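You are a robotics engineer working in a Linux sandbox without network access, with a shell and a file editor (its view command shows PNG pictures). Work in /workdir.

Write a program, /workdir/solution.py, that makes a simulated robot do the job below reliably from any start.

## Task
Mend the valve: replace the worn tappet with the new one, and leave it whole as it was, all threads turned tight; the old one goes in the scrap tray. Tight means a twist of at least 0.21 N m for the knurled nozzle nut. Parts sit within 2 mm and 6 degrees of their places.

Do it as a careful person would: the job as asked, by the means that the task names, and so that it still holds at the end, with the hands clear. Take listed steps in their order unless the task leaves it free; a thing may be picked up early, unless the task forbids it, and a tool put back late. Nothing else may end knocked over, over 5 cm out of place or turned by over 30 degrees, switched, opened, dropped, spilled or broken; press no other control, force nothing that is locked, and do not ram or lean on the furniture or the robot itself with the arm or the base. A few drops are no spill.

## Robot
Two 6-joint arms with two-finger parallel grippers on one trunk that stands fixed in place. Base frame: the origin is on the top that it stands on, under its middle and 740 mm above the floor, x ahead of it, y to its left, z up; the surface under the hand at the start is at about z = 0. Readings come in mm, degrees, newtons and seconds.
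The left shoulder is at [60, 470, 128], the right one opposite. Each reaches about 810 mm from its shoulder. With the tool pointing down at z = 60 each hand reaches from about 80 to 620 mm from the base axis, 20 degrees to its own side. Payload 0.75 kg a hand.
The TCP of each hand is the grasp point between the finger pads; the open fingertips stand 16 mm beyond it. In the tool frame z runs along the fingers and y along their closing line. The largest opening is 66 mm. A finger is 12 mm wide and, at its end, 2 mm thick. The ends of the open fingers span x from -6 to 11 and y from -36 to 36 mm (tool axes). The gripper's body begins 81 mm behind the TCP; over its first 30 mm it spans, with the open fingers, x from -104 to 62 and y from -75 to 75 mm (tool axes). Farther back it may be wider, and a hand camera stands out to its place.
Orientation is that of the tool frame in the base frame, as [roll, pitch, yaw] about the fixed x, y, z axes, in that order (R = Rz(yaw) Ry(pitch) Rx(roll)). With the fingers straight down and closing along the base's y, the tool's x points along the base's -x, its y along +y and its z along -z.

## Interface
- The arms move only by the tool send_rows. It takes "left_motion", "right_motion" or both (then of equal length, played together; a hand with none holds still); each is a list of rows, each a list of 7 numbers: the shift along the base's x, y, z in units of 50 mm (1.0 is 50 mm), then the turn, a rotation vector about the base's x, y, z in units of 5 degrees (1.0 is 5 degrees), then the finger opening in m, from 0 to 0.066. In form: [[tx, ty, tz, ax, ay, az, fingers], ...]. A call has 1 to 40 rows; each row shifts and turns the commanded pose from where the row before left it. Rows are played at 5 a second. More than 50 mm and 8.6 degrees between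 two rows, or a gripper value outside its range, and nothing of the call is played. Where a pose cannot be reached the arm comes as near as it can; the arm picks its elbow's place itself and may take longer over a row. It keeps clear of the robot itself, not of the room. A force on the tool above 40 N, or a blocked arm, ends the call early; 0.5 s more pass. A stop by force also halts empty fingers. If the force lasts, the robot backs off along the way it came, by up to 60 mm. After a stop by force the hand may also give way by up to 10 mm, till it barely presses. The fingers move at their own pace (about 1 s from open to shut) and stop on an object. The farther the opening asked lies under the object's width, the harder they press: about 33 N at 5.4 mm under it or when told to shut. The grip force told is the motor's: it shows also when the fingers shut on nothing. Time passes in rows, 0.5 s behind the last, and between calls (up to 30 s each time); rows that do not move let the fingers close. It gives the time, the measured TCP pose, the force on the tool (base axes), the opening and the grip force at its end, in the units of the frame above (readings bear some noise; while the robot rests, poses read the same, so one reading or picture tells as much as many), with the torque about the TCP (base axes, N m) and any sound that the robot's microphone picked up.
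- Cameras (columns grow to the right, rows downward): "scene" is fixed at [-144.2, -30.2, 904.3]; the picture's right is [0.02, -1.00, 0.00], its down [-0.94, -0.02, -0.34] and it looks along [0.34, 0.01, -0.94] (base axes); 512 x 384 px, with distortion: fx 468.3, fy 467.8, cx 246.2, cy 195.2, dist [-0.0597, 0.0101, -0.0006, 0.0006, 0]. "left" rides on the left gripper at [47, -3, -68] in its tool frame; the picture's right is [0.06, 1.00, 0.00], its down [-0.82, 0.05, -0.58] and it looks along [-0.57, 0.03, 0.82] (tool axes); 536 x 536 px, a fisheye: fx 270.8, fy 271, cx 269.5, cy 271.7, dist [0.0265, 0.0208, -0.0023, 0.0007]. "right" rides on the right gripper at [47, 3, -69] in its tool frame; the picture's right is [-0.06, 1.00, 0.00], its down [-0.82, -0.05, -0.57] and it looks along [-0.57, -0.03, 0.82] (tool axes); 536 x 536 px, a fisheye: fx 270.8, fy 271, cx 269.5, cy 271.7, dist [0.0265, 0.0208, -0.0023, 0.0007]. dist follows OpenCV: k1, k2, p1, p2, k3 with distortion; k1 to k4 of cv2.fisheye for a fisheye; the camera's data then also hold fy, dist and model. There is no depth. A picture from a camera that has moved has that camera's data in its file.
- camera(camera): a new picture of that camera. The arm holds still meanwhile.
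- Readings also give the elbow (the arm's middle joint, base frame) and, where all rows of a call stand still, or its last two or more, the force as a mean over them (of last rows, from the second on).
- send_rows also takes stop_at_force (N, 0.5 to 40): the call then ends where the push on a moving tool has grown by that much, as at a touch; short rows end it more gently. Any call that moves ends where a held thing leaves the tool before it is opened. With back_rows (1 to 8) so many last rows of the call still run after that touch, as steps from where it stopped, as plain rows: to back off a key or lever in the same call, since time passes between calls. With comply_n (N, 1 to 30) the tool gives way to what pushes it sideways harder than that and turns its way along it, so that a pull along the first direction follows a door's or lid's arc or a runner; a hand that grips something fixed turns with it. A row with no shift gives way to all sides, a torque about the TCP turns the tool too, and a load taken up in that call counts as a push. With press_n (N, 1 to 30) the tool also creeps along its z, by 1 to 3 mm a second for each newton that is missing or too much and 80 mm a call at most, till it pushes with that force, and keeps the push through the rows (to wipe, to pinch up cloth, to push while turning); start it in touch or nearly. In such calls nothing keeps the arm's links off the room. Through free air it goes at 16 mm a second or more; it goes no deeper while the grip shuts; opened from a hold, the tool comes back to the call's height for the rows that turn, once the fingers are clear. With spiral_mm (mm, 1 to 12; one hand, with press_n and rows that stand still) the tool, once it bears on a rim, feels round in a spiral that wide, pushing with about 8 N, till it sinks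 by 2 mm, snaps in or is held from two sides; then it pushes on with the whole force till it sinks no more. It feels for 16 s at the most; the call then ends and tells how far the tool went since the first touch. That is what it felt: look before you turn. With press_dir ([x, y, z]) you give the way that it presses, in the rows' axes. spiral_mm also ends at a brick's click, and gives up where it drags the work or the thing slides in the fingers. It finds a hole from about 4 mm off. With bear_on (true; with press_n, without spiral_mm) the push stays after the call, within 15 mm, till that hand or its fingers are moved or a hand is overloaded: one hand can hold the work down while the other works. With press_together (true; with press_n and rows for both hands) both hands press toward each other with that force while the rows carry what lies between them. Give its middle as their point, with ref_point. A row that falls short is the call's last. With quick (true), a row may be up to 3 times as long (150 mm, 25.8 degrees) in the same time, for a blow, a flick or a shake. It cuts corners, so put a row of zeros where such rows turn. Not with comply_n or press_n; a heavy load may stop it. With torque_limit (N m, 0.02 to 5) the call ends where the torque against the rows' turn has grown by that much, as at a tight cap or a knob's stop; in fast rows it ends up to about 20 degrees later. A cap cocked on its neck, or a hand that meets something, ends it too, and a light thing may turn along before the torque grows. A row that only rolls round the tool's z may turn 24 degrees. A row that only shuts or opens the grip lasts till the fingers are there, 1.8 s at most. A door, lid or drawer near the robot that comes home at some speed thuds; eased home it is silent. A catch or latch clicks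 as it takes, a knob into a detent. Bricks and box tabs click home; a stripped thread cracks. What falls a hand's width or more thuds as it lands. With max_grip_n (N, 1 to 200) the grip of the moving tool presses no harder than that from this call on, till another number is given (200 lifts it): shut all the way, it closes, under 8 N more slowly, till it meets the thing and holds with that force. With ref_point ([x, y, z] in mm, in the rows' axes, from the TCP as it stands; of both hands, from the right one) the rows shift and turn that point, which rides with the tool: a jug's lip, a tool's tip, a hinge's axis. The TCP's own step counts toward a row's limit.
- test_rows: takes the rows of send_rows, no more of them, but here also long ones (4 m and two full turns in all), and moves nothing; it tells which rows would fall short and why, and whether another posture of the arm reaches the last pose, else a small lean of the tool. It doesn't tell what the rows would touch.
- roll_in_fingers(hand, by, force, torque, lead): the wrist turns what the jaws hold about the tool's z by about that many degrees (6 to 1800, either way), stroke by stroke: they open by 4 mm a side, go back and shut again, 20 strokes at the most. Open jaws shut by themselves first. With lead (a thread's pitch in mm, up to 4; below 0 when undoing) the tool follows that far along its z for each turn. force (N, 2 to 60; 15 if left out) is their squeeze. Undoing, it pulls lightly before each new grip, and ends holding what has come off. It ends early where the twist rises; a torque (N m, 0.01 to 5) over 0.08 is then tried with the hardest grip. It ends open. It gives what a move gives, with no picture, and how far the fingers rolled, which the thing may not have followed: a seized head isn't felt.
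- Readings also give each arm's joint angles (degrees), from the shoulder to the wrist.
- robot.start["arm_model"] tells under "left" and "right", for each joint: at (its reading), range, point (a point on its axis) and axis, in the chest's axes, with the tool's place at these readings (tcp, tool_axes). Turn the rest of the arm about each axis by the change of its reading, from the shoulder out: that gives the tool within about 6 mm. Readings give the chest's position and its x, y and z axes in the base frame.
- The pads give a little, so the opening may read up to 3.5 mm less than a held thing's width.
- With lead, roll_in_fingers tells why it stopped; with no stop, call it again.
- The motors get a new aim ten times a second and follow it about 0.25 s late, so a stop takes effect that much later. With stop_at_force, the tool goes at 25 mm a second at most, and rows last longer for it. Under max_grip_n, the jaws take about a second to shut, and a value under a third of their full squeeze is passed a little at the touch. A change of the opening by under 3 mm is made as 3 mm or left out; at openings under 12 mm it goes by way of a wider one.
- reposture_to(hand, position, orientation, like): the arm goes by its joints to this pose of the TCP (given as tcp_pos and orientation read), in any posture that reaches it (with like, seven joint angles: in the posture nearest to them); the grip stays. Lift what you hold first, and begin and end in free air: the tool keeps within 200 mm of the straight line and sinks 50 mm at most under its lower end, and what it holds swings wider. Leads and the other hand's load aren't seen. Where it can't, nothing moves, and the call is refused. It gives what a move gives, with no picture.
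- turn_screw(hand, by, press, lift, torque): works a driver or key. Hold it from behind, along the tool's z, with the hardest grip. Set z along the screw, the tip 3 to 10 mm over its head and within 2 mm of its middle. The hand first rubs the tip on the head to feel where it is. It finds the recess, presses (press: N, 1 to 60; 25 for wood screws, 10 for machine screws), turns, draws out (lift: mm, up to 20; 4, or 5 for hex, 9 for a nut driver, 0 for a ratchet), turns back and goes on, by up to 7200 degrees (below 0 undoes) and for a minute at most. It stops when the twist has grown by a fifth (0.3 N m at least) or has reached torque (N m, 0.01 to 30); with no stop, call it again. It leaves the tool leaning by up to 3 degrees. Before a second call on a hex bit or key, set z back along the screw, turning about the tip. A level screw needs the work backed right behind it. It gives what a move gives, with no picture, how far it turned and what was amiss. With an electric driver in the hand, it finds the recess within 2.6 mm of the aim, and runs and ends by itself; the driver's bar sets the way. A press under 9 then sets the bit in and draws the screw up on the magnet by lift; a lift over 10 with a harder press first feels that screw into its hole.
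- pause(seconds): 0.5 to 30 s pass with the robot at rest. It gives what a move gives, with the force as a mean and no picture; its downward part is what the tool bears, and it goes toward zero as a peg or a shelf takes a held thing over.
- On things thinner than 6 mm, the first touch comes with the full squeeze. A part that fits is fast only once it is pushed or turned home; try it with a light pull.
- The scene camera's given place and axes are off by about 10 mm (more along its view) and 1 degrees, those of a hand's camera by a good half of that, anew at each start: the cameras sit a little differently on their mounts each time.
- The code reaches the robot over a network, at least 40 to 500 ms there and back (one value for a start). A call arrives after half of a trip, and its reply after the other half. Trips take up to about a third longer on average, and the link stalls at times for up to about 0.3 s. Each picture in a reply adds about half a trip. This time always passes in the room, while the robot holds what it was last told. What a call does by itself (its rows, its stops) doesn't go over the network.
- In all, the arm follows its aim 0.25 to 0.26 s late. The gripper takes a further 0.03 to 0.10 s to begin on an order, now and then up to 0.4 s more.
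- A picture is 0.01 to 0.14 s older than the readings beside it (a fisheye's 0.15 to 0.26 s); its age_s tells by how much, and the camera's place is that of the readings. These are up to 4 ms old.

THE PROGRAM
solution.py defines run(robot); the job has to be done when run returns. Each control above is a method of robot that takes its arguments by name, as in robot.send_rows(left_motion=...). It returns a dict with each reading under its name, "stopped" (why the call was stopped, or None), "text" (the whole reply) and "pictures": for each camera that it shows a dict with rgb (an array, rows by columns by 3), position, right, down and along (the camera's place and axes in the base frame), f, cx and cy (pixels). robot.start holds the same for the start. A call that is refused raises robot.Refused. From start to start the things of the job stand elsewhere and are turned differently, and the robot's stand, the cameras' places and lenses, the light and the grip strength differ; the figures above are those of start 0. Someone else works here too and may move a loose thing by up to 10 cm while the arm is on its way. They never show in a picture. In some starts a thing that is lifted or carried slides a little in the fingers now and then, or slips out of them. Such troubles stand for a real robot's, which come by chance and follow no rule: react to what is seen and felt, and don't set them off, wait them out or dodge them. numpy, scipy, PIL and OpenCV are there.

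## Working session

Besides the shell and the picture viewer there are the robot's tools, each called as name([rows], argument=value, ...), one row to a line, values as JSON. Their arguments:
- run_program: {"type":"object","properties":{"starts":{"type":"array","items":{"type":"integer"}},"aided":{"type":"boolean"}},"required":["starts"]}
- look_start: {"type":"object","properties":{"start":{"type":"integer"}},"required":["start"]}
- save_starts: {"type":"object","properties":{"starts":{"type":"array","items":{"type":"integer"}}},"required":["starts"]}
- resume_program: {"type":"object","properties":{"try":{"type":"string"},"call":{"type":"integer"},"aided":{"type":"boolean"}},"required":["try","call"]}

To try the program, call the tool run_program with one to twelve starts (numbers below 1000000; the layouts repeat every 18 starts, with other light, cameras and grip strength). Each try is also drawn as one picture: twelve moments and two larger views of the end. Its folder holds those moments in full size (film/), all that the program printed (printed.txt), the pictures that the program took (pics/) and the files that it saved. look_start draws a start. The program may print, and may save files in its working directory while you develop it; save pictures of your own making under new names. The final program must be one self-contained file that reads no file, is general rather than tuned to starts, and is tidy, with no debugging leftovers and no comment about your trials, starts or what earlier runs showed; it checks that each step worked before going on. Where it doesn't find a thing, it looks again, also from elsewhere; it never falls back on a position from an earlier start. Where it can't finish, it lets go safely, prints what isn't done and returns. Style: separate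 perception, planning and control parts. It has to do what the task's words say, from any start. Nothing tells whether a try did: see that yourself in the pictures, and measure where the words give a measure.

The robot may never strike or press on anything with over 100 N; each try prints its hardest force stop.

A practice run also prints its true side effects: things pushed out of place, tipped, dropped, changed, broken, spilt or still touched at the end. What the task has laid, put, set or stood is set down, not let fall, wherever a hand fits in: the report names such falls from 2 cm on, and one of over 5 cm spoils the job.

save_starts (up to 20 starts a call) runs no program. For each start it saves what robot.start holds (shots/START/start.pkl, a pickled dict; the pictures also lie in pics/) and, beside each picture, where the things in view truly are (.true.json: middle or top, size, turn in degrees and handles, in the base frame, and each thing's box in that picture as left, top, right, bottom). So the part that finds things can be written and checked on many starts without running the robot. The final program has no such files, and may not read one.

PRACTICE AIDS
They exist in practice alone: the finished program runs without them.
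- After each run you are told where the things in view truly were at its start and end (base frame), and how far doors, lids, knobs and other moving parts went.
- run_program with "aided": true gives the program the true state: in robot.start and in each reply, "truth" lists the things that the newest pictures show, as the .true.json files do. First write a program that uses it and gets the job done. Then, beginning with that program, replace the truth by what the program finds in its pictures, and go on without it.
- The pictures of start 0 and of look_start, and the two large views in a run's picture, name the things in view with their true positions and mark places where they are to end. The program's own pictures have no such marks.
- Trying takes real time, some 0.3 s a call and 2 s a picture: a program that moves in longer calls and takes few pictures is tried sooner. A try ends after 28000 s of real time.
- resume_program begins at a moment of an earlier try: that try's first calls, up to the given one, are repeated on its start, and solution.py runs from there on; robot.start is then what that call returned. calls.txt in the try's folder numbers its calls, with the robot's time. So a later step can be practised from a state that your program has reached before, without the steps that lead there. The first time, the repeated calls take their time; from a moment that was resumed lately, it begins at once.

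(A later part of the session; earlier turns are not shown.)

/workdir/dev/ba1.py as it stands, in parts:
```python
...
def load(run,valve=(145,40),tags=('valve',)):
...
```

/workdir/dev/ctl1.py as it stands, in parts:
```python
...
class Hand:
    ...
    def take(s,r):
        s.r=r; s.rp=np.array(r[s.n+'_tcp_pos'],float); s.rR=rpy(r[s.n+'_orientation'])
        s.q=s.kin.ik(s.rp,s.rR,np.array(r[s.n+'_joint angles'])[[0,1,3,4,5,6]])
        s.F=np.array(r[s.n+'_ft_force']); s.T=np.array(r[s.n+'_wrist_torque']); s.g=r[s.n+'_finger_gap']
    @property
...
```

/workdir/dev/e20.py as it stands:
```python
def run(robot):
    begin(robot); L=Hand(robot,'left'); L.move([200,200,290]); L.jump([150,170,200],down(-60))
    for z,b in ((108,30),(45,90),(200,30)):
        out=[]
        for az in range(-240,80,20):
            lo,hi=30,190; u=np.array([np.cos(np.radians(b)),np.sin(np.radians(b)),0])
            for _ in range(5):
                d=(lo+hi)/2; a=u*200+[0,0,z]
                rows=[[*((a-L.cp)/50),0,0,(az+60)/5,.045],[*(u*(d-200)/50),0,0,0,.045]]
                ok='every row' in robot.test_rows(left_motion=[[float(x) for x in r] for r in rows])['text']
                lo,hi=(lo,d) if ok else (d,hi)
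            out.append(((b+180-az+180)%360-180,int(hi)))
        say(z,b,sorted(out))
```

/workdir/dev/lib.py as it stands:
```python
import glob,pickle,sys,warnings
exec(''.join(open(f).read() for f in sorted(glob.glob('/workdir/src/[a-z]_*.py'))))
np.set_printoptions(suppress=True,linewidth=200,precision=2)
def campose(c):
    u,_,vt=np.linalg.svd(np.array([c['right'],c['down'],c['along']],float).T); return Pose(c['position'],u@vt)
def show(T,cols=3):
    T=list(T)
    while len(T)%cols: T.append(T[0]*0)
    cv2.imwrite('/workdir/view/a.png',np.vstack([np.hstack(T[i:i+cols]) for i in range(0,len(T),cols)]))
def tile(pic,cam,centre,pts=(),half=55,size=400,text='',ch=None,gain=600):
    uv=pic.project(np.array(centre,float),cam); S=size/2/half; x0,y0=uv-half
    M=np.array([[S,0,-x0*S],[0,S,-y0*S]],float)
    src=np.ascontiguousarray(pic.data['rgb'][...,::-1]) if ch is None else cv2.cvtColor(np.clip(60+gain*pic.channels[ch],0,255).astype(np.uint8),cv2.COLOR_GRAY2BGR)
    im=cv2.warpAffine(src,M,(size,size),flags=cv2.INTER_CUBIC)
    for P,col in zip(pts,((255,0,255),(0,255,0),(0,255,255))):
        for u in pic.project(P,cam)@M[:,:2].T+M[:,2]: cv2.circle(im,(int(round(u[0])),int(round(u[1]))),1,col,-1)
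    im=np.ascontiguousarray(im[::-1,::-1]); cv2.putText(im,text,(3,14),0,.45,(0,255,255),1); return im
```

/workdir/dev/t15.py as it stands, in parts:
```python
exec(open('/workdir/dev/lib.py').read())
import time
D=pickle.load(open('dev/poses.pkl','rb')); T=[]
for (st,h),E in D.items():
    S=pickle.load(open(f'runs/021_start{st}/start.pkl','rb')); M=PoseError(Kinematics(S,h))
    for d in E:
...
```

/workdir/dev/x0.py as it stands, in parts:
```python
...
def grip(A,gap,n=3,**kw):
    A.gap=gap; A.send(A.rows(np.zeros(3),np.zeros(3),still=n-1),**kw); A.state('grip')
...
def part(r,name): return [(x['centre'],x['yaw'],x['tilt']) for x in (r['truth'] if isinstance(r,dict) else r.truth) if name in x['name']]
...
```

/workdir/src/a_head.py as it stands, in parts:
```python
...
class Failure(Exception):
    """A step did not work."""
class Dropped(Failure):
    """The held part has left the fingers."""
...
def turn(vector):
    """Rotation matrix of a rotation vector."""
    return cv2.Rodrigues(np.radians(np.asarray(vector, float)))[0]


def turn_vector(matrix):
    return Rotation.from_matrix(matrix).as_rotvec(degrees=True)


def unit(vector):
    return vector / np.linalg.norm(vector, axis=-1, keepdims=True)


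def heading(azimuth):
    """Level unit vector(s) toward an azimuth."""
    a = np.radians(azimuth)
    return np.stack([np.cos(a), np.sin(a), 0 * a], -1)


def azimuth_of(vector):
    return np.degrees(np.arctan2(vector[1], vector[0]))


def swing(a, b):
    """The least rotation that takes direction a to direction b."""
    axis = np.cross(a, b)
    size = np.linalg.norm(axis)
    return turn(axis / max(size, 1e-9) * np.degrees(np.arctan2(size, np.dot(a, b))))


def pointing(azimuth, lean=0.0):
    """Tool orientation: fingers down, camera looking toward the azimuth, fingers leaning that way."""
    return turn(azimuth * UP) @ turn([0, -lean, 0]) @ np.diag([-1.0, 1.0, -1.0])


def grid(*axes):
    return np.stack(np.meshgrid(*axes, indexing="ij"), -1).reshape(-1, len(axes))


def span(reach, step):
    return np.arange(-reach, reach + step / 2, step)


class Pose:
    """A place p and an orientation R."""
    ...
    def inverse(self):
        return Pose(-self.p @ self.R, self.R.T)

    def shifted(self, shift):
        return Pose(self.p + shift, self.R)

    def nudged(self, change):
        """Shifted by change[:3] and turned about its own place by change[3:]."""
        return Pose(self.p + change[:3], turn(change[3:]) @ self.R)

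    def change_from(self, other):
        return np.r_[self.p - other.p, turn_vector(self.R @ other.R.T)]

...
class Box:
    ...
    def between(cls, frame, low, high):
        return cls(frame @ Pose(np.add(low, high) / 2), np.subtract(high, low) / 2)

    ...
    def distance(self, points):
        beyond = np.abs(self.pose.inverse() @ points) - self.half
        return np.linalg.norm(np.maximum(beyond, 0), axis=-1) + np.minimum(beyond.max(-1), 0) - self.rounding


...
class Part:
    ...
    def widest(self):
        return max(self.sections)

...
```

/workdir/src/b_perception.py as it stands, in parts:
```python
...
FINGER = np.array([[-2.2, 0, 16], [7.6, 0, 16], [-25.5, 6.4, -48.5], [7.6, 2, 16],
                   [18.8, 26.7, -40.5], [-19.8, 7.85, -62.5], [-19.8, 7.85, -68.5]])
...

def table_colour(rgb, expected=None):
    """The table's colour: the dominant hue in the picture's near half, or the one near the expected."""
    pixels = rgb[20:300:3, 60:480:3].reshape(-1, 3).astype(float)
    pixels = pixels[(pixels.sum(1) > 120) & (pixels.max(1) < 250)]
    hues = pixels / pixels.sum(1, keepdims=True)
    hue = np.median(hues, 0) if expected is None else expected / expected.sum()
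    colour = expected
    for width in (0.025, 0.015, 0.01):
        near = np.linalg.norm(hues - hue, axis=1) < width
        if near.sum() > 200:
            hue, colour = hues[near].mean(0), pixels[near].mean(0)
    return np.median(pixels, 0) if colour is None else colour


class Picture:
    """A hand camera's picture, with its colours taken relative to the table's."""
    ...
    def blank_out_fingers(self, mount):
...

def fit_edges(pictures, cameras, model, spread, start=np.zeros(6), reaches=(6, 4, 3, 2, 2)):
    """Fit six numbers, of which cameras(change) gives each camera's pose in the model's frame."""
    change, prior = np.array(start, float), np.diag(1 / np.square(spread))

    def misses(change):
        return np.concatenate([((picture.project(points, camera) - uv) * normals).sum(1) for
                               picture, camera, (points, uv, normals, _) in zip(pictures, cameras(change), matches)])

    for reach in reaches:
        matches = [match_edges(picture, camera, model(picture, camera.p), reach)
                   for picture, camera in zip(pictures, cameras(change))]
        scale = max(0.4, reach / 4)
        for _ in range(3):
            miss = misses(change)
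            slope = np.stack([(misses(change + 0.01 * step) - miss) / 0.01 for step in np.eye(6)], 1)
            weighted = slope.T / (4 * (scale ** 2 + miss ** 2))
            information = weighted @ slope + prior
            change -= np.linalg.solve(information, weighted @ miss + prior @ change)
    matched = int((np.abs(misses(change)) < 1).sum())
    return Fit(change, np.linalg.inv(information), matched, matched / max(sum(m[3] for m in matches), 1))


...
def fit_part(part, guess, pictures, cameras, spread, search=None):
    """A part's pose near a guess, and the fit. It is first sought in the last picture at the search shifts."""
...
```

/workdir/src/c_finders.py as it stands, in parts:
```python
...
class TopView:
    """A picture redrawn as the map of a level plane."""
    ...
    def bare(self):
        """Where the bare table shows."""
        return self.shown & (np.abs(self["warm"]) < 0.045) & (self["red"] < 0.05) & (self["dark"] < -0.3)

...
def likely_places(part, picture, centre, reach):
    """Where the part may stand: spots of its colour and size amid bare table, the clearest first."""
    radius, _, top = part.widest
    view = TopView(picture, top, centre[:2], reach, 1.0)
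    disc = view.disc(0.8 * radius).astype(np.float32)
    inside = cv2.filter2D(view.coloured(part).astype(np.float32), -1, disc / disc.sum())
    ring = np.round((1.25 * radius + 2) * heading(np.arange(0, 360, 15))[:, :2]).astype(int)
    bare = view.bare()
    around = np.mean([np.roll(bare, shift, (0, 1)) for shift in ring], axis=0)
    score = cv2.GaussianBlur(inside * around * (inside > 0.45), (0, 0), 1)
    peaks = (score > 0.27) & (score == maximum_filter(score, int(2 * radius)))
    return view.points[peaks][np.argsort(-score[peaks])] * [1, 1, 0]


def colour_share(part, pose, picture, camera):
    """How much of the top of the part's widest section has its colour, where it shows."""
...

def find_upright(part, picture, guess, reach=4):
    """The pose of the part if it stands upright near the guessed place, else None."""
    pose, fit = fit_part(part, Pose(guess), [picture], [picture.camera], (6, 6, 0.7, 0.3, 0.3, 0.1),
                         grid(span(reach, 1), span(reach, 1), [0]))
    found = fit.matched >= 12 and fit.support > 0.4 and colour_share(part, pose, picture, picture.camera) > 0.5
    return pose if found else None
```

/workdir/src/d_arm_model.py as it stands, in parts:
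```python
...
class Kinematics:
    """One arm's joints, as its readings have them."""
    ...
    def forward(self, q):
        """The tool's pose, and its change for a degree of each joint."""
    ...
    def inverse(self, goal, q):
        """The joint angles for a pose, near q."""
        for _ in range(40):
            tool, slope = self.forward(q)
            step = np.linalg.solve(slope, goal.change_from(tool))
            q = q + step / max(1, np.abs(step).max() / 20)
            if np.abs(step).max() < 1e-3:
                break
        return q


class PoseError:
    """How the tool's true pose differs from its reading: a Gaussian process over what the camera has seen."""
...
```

```bash
cd /workdir; python3 - <<'E'
p='/workdir/src/c_finders.py'; s=open(p).read()
s=s.replace("    found = fit.matched >= 12 and fit.support > 0.4 and colour_share(part, pose, picture, picture.camera) > 0.5\n    return pose if found else None\n",
"    return pose if shows_part(part, pose, fit, picture, picture.camera) else None\n")
s=s.replace('''def find_upright(''','''def shows_part(part, pose, fit, picture, camera):
    """Whether the picture bears out a fit. Much else has the new tappet's colour, so it must show more edge."""
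    return (fit.matched >= 12 and fit.support > (0.7 if part is NEW else 0.4)
            and colour_share(part, pose, picture, camera) > 0.5)


def find_upright(''')
s=s.replace("(inside > 0.45), (0, 0), 1)","(inside > 0.45), (0, 0), 1.5)")
s+='''

def find_in_hand(part, picture, mount, guess):
    """The pose of a held part in the tool frame, near the one it had, else None."""
    pose, fit = fit_part(part, guess, [picture], [mount], (2, 0.4, 1.2, 0.4, 1.5, 0.1),
                         grid(span(6, 1), [0], [0]))
    return pose if shows_part(part, pose, fit, picture, mount) else None
'''
open(p,'w').write(s)
E
cat > src/e_planning.py <<'E'


# ======================================================================== Planning

TRAVEL_HEIGHT = 185.0
# The gripper's crossbar, its lever, its camera and the wrist, as boxes in the tool frame.
HAND_BOXES = (((-35, -75, -150), (35, 75, -81)), ((-104, -22, -130), (0, 22, -81)),
              ((30, -25, -110), (72, 25, -50)), ((-45, -45, -250), (45, 45, -150)))
# The robot's camera mast (foot, knuckle, pole) and its shoulders.
ROBOT_BODY = (Box(Pose((0, 0, 10)), np.array([24, 24, 10]), 18), Box(Pose(), np.array([0, 0, 55]), 35),
              Box(Pose((0, 0, 60), turn([0, -17.5, 0])) @ Pose(250 * UP), np.array([0, 0, 250]), 22),
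              Box(Pose((60, 470, 0)), np.array([0, 0, 130]), 85), Box(Pose((60, -470, 0)), np.array([0, 0, 130]), 85))


def hand_points(opening):
    """Points all over the hand, in the tool frame."""
    points = [grid(*(np.linspace(a, b, int((b - a) / 18) + 2) for a, b in zip(*box))) for box in HAND_BOXES]
    for tip, root in ((FINGER[0], FINGER[2]), (FINGER[3], FINGER[4]), ((-2, 2, 16), (-25, 28, -48))):
        points += [(np.linspace(tip, root, 12) + [0, opening / 2, 0]) * [1, side, 1] for side in (1, -1)]
    return np.concatenate(points)


class Bench:
    """What is known of the things on the bench."""

    def __init__(self, fixture):
        self.fixture = fixture
        self.tray = self.block = self.leaflet = None
        self.loose = {}     # the poses in which parts were last seen or left, off the valve
        self.pictures = []  # views of the whole bench

    def seat(self, part):
        return self.fixture.p + part.seat * UP

    def obstacles(self, but=None):
        valve = (PLATE, ((-16, -16, 81), (16, 16, 124)), *FIXTURE_BOXES)
        return [*ROBOT_BODY, *(Box.between(self.fixture, *box) for box in valve),
                *(box for box in (self.tray, self.block, self.leaflet) if box),
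                *(part.box(pose) for part, pose in self.loose.items() if part is not but)]

    def room(self, points, but=None):
        """The least distance from these points to anything."""
        return min(box.distance(points).min() for box in self.obstacles(but))

    def room_for_hand(self, tools, opening, but=None):
        points = hand_points(opening)
        return self.room(np.concatenate([tool @ points for tool in tools]), but)

    def seen_bare(self, place, radius):
        """Whether the table was seen bare all round this place."""
        views = [TopView(picture, 0, place[:2], (radius, radius), 4.0) for picture in self.pictures[-4:]]
        return np.any([view.bare() for view in views], axis=0).mean() > 0.98


def grip_pose(part, place, azimuth):
    """The tool's pose for holding an upright part whose lower end is at this place."""
    R = pointing(azimuth)
    return Pose(place + part.grip[1] * UP - part.grip[0] * R[:, 0], R)


def rank_azimuths(bench, side, part, place):
    """The azimuths from which a hand can get at an upright part, as (merit, room, azimuth), the best first."""
    options = []
    for azimuth in side * np.arange(-195, 76, 15):
        tool = grip_pose(part, place, azimuth)
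        room = bench.room_for_hand([tool.shifted(rise * UP) for rise in (0, 40, 100)], part.opening + 6, part)
        top = place + part.widest[2] * UP
        backdrop = top + np.outer(np.linspace(0.2, 1, 5) * top[2], 0.7 * heading(azimuth) - UP)
        merit = min(room, 25) + 0.5 * min(bench.room(backdrop, part), 14) - 0.02 * abs(azimuth)
        options.append((merit, room, azimuth))
    return sorted(options, reverse=True)


def plan_parking(bench, side, part):
    """A free place on this hand's side at which to stand a part, and the azimuth for it; None if there is none."""
    options = []
    for place in grid(np.arange(40, 260, 15), side * np.arange(-60, 320, 15), [0]):
        apart = min((np.linalg.norm((pose.p - place)[:2]) for pose in bench.loose.values()), default=100)
        room = bench.room(np.array([place + 10 * UP]))
        away = np.linalg.norm(place - bench.fixture.p)
        if apart > 55 and room > part.radius + 14:
            options.append((min(room, 50) + 0.4 * min(apart, 100) - 0.1 * away + 0.03 * side * place[1], *place))
    for _, *place in sorted(options, reverse=True)[:40]:
        if bench.seen_bare(place, part.radius + 8):
            _, room, azimuth = rank_azimuths(bench, side, part, np.array(place))[0]
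            if room > 15:
                return np.array(place), azimuth
    return None


def plan_route(bench, start, start_azimuth, goal, goal_azimuth, opening):
    """Tool poses that lead up to travel height, across with room to spare, and end above the goal."""
    a, b = (np.r_[p[:2], max(p[2], TRAVEL_HEIGHT)] for p in (start, goal))
    middle = (a + b) / 2
    best = None
    for via in (middle, [150, middle[1], middle[2]], [170, middle[1], middle[2] + 50]):
        count = int(max(np.linalg.norm(b - a) / 60, abs(goal_azimuth - start_azimuth) / 40)) + 1
        points = np.vstack([np.linspace(a, via, count + 1), np.linspace(via, b, count + 1)[1:]])
        azimuths = np.linspace(start_azimuth, goal_azimuth, len(points))
        route = [Pose(point, pointing(azimuth)) for point, azimuth in zip(points, azimuths)]
        room = min(bench.room_for_hand(route[1:-1], opening), 20)
        if best is None or room > best[0] + 2:
            best = room, route
    return best[1]
E
cat > src/f_control.py <<'E'


# ========================================================================= Control

JITTER = np.array([0.12, 0.13, 0.22, 0.12, 0.17, 0.17])  # how far a joint's small step misses
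JOINT_SETS = [np.array(chosen) for chosen in itertools.product((False, True), repeat=6) if any(chosen)]
# Tolerances for the three shifts and the three turns of a pose.
ROUGH = np.array([2.0, 2.0, 3.0, 1.5, 1.5, 4.0])
CLOSE = np.array([0.7, 0.7, 1.0, 0.9, 0.9, 3.0])
FINE = np.array([0.4, 0.4, 1.2, 0.8, 0.8, 3.0])
SLIDING = np.array([0.4, 0.4, 1.3, 1.4, 1.4, 4.0])


class Arm:
    """One arm: it goes to true poses, allowing for its joints' friction and for its readings' error."""

    def __init__(self, robot, name):
        self.robot, self.name, self.side = robot, name, 1 if name == "left" else -1
        self.kinematics = Kinematics(robot.start, name)
        self.error = PoseError(self.kinematics)
        self.note(robot.start)
        self.command = self.reading   # the pose that the robot was last told
        self.in_step = False          # whether that is known exactly
        self.trim = np.zeros(6)       # learnt part of the joints' lag
        self.opening = 66.0
        self.part = self.held = None  # the part in the fingers and its pose in the tool frame
        self.table = None
        self.mount = self.reading.inverse() @ camera_pose(robot.start["pictures"][name])
        self.nominal_mount = self.mount

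    # -------------------------------------------------------------- state

    def note(self, reply):
        def read(key):
            return np.array(reply[f"{self.name}_{key}"], float)

        self.reading = Pose(read("tcp_pos"), Rotation.from_euler("xyz", read("orientation"), degrees=True).as_matrix())
        self.q = self.kinematics.inverse(self.reading, read("joint angles")[JOINTS])
        self.gap, self.twist = float(read("finger_gap")), read("wrist_torque")[2]

    @property
    def pose(self):
        return self.reading.nudged(self.error(self.q))

    @property
    def azimuth(self):
        """The azimuth of the tool, counted without a jump over the range of the last joint."""
        return self.side * ((self.side * azimuth_of(self.pose.R[:, 1]) - 90 * self.side + 250) % 360 - 250)

    def picture(self):
        data = self.robot.camera(camera=self.name)["pictures"][self.name]
        self.reading = camera_pose(data) @ self.nominal_mount.inverse()
        self.q = self.kinematics.inverse(self.reading, self.q)
        picture = Picture(data, self.gap, self.table)
        picture.blank_out_fingers(self.mount)
        picture.camera = self.pose @ self.mount
        return picture

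    def learn(self, tool, covariance):
        """Take in where the camera shows the tool to be."""
        self.error.add(self.q, tool.change_from(self.reading), 2 * covariance)

    # -------------------------------------------------------------- rows

    def row(self, change=np.zeros(6)):
        return [*(change[:3] / 50).tolist(), *(change[3:] / 5).tolist(), self.opening / 1000]

    def rows(self, start, goal, step=45.0, angle=8.0):
        change = goal.change_from(start)
        count = int(max(np.linalg.norm(change[:3]) / step, np.linalg.norm(change[3:]) / angle)) + 1
        return [self.row(change / count)] * count

    def send(self, rows, **options):
        """Play rows. Returns why they were stopped, if they were."""
        stopped = None
        while rows and not stopped:
            batch, rows = rows[:40], rows[40:]
            reply = self.robot.send_rows(**{f"{self.name}_motion": batch}, **options)
            self.note(reply)
            for row in np.array(batch):
                self.command = self.command.nudged(np.r_[50 * row[:3], 5 * row[3:6]])
            stopped = reply["stopped"]
        if stopped:
            self.command, self.in_step = self.reading, False
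        if self.part and self.gap < 1.2 * self.part.radius - 2:
            part, self.part = self.part, None
            raise Dropped(f"the {part.name} has left the fingers")
        return stopped

    def reposture(self, reading):
        angles = Rotation.from_matrix(reading.R).as_euler("xyz", degrees=True)
        self.note(self.robot.reposture_to(hand=self.name, position=reading.p.tolist(), orientation=angles.tolist()))
        self.command, self.in_step = reading, True

    # -------------------------------------------------------------- moves

    def lag(self, q):
        """By how much the joints' aims must lead them: a part against gravity, and one against friction."""
        reach = abs(np.degrees(self.kinematics.forward(q)[1][2, 1]))
        return (np.array([0, -0.0021 * reach, -0.52, 0, 0, 0]) + self.trim,
                np.array([0.18, 0.06 + 0.0016 * reach, 0.40, 0.22, 0.20, 0.2]))

    def follow(self, path, extra=0.0, free=True):
        """Take the joints along a path, their aims leading by the lag. Returns how far they went."""
        start = self.q
        weight, friction = self.lag(start)
        lead = np.clip((self.kinematics.inverse(self.command, start) - start - weight) / friction, -1, 1)
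        path, rows, aim = np.vstack([start, path]), [], self.command
        for k in range(1, len(path)):
            ahead = path[min(k + 2, len(path) - 1)] - path[k - 1]
            lead = np.where(np.abs(ahead) > 1e-6, np.sign(ahead), lead / 2)
            weight, friction = self.lag(path[k])
            last, aim = aim, self.kinematics.forward(path[k] + weight + lead * friction + extra)[0]
            rows += self.rows(last, aim)
        stopped = self.send(rows)
        if stopped:
            raise Failure(f"the {self.name} arm was {stopped}")
        went = self.q - start
        if free and self.in_step:
            excess = self.kinematics.inverse(self.command, self.q) - self.q - weight - np.sign(went) * friction
            self.trim += 0.25 * (np.abs(went) > 0.2) * np.clip(excess, -0.5, 0.5) * [0, 1, 1, 0, 0, 0]
        return went

    def joint_path(self, goals, step=25.0, angle=7.5):
        """Joint angles along straight lines through these true poses."""
        path, last = [self.q], self.pose
        for goal in goals:
            change = goal.change_from(last)
            count = int(max(np.linalg.norm(change[:3]) / step, np.linalg.norm(change[3:]) / angle)) + 1
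            for k in range(1, count + 1):
                pose = last.nudged(change * k / count)
                path.append(self.kinematics.inverse(pose.nudged(-self.error(path[-1])), path[-1]))
            last = goal
        return np.array(path)

    def reaches(self, goals):
        """Whether the robot would take the tool through these poses."""
        path = self.joint_path(goals, 60, 30)
        if np.any(path < self.kinematics.range[:, 0] + 2) or np.any(path > self.kinematics.range[:, 1] - 2):
            return False
        poses = [self.command] + [self.kinematics.forward(q)[0] for q in path[1:]]
        rows = [self.row(b.change_from(a)) for a, b in zip(poses, poses[1:])]
        return "every row" in self.robot.test_rows(**{f"{self.name}_motion": rows[:40]})["text"]

    def move(self, *goals, step=25.0, free=True):
        path = self.joint_path(goals, step)
        self.follow(np.where(np.ptp(path, axis=0) > 0.1, path, self.q)[1:], free=free)

    def miss(self, goal, tip):
        """How far a point of the tool (tip) and the tool's orientation are from where the goal has them."""
        pose = self.pose
        return np.r_[goal @ tip - pose @ tip, turn_vector(goal.R @ pose.R.T)]

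    def correction(self, goal, tolerance, tip):
        """A step toward the goal by as few joints as will do, since each that moves adds its own miss."""
        slope = self.kinematics.forward(self.q)[1]
        slope[:3] += np.radians(np.cross(slope[3:].T, self.pose.R @ tip)).T
        slope, miss = slope / tolerance[:, None], self.miss(goal, tip) / tolerance
        best = np.inf, None
        for chosen in JOINT_SETS:
            step = np.zeros(6)
            step[chosen] = np.linalg.lstsq(slope[:, chosen], miss, rcond=None)[0]
            cost = np.sum((slope @ step - miss) ** 2) + np.sum((slope * JITTER)[:, chosen] ** 2)
            best = min(best, (cost, step), key=lambda option: option[0])
        return best[1]

    def settle(self, goal, tolerance=CLOSE, tip=np.zeros(3), tries=6):
        """In free air, work the tool to the goal."""
        extra = np.zeros(6)
        for _ in range(tries):
            miss = np.abs(self.miss(goal, tip))
            if np.all(miss < tolerance):
                return
            if miss[:3].max() > 15 or miss[3:].max() > 5:
                self.move(goal)
                continue
            step = self.correction(goal, tolerance, tip)
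            extra = np.where(extra * step > 0, extra, 0)
            went = self.follow([self.q + step], extra)
            extra = np.where(went * step < 0.3 * step ** 2, extra + 0.1 * np.sign(step), 0)

    def slide(self, goal, tip=np.zeros(3), step=4.5, push=8.0):
        """Go straight up or down to the goal in short steps. False if something holds the tool back."""
        stalls = 0
        while stalls < 2:
            left = self.miss(goal, tip)[2]
            if abs(left) < 1.0:
                return True
            wanted = np.clip(left, -step, step) + stalls * np.sign(left) * (push - step) / 2
            aim = goal.shifted((wanted - left) * UP)
            self.follow([self.q + self.correction(aim, SLIDING, tip)], free=False)
            remaining = self.miss(goal, tip)[2]
            if remaining * left < 0:
                return True
            stalls = stalls + 1 if (left - remaining) / wanted < 0.3 else 0
        return False

    def roll(self, angle, rise=0.0, rate=22.0, **options):
        """Turn the last joint alone, counterclockwise from above. Returns why it was stopped, if it was."""
        count = int(abs(angle) / rate) + 1
        change = np.r_[rise * UP, -angle * self.command.axis] / count
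        return self.send([self.row(change)] * count, **options)

    # -------------------------------------------------------------- fingers

    def open(self, opening):
        self.part, self.opening = None, opening
        self.send([self.row()])

    def shut(self):
        self.opening = 0.0
        self.send([self.row()] * 2)

    def grasp(self, part, pose):
        """Shut the fingers on a part that has this pose. False if they did not meet it."""
        self.shut()
        if not -3.5 < self.gap - 2 * part.radius < 1.5:
            return False
        seen = self.pose.inverse() @ pose
        self.part = part
        self.held = Pose(seen.p * [1, 0, 1], swing(UP, unit(seen.axis * [1, 0, 1])))
        return True

    def carrying(self, place, azimuth):
        """The tool's pose at which the held part stands upright with its lower end at this place."""
        R = swing(pointing(azimuth) @ self.held.axis, UP) @ pointing(azimuth)
        return Pose(place - R @ self.held.p, R)
E
python3 - <<'E'
p='/workdir/src/b_perception.py'; s=open(p).read()
s=s.replace('''def table_colour(''','''def camera_pose(data):
    """The camera's pose as the readings have it."""
    axes = np.transpose([data["right"], data["down"], data["along"]])
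    return Pose(data["position"], Rotation.from_matrix(axes).as_matrix())


def table_colour(''')
open(p,'w').write(s)
import pickle
D=pickle.load(open('/workdir/dev/poses.pkl','rb')); d=D[1,'left'][1]; print({k:v for k,v in d['c'].items() if k!='rgb'},d['rp'])
E
cat > dev/t18.py <<'E'
exec(open('/workdir/dev/lib.py').read())
D=pickle.load(open('dev/poses.pkl','rb'))
for (st,h),E in list(D.items())[:6]:
    S=pickle.load(open(f'runs/021_start{st}/start.pkl','rb'))
    A=Arm(type('R',(),dict(start=S)),h); print(st,h,A.azimuth)
    for d in E: print('  ',(camera_pose(d['c'])@A.mount.inverse()).change_from(Pose(d['rp'],d['rR'])),end='')
    print()
E
python3 dev/t18.py
```

```text
{'position': array([ 44.9,  36.1, 286.2]), 'right': array([-0.056 ,  0.9984,  0.0074]), 'down': array([0.8156, 0.0415, 0.5771]), 'along': array([ 0.5759,  0.0383, -0.8166]), 'f': 270.8, 'cx': 269.5, 'cy': 271.7, 'fy': 271.0, 'dist': array([ 0.0265,  0.0208, -0.0023,  0.0007]), 'model': 'fisheye', 'age_s': 0.212} [ 92.3  39.5 217.3]
1 left -0.10610887877098207
   [ 0.13 -0.53 -0.12  0.   -0.06 -0.1 ]   [-0.03 -0.57  0.61 -0.   -0.04 -0.03]   [-0.62  0.38 -0.45  0.03  0.05 -0.06]   [-0.04 -0.26  1.13 -0.12 -0.04 -0.06]   [-0.57  0.04 -0.5   0.07 -0.01 -0.01]   [-0.88  0.17  0.04  0.07  0.02 -0.11]   [-0.81 -0.37 -0.34 -0.2  -0.05  0.  ]   [-0.45 -0.03 -1.04  0.07  0.02 -0.12]   [-0.3  -0.11 -0.81  0.06  0.   -0.02]   [-0.4  -0.19 -0.38  0.02 -0.01 -0.05]
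1 right 0.30733061357366864
   [-0.07  0.64 -0.06 -0.01  0.05 -0.04]   [-0.35  0.44  0.06 -0.03  0.03  0.  ]   [-1.18 -0.1   0.26  0.04 -0.06 -0.  ]   [ 0.88 -0.17 -0.12  0.06  0.07 -0.1 ]   [-0.93 -0.25 -0.49  0.01 -0.01 -0.02]   [-0.36 -0.57  0.35  0.03 -0.06  0.06]   [-1.12 -0.49 -0.64  0.22 -0.   -0.13]
2 left -0.30837797168328507
   [ 0.35 -0.38 -0.09  0.04  0.08  0.  ]   [ 0.13 -0.53 -0.31 -0.06  0.06 -0.06]   [ 0.91  0.03 -0.63  0.07  0.07 -0.05]   [-0.33 -0.55  0.06  0.05  0.06 -0.07]   [ 0.54 -0.09 -0.65  0.11  0.03 -0.02]   [ 1.3  -0.35 -0.2   0.08  0.08 -0.05]   [ 1.3  -0.27 -0.29 -0.08  0.08 -0.01]
2 right 0.20488687971604236
   [ 0.41  1.63  1.16  0.21 -0.01 -0.02]   [ 0.15  0.3   0.65  0.01 -0.01 -0.07]   [ 1.31  0.03  0.28  0.05  0.02 -0.04]   [-0.93  0.98 -0.14  0.03  0.09 -0.32]   [ 1.09  0.18 -0.14  0.04  0.02  0.03]   [ 1.71  1.44  0.36 -0.11 -0.03  0.08]   [ 0.6   1.3   0.41  0.34 -0.12 -0.21]   [ 1.53  1.13 -0.26  0.06 -0.01  0.03]   [ 1.5   0.92 -0.29  0.04 -0.07  0.03]   [ 1.59  0.76 -0.07  0.07 -0.07 -0.06]
4 left -0.1085523260393586
   [-0.34 -0.38 -0.11  0.06  0.02  0.01]   [-0.25 -0.25 -0.13  0.05  0.08  0.06]   [-0.45  0.6  -0.21  0.1  -0.07  0.05]   [ 0.41 -0.42 -0.34 -0.15  0.05  0.24]   [-0.35  0.7  -0.51  0.1  -0.07  0.09]   [-0.11  1.16 -0.11  0.03 -0.11  0.03]   [-0.54  0.85 -0.7  -0.03 -0.02  0.02]   [-0.33  0.4  -0.55  0.09  0.01  0.01]   [-0.55  0.49 -0.88  0.06 -0.    0.01]   [-0.32  0.16 -0.61  0.03  0.06  0.05]
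4 right 0.20558537119103448
   [-0.    0.73  0.45  0.13 -0.04  0.03]   [-0.13  0.31  0.32  0.08 -0.06 -0.01]   [-0.67  0.64  0.    0.02  0.1   0.04]   [-0.17 -0.46  0.17  0.01 -0.17 -0.05]   [-1.02  0.35 -0.38  0.09  0.08  0.02]   [-1.44  0.08 -0.04 -0.04  0.04 -0.02]   [-1.35  0.37  0.2   0.05  0.04  0.03]
```

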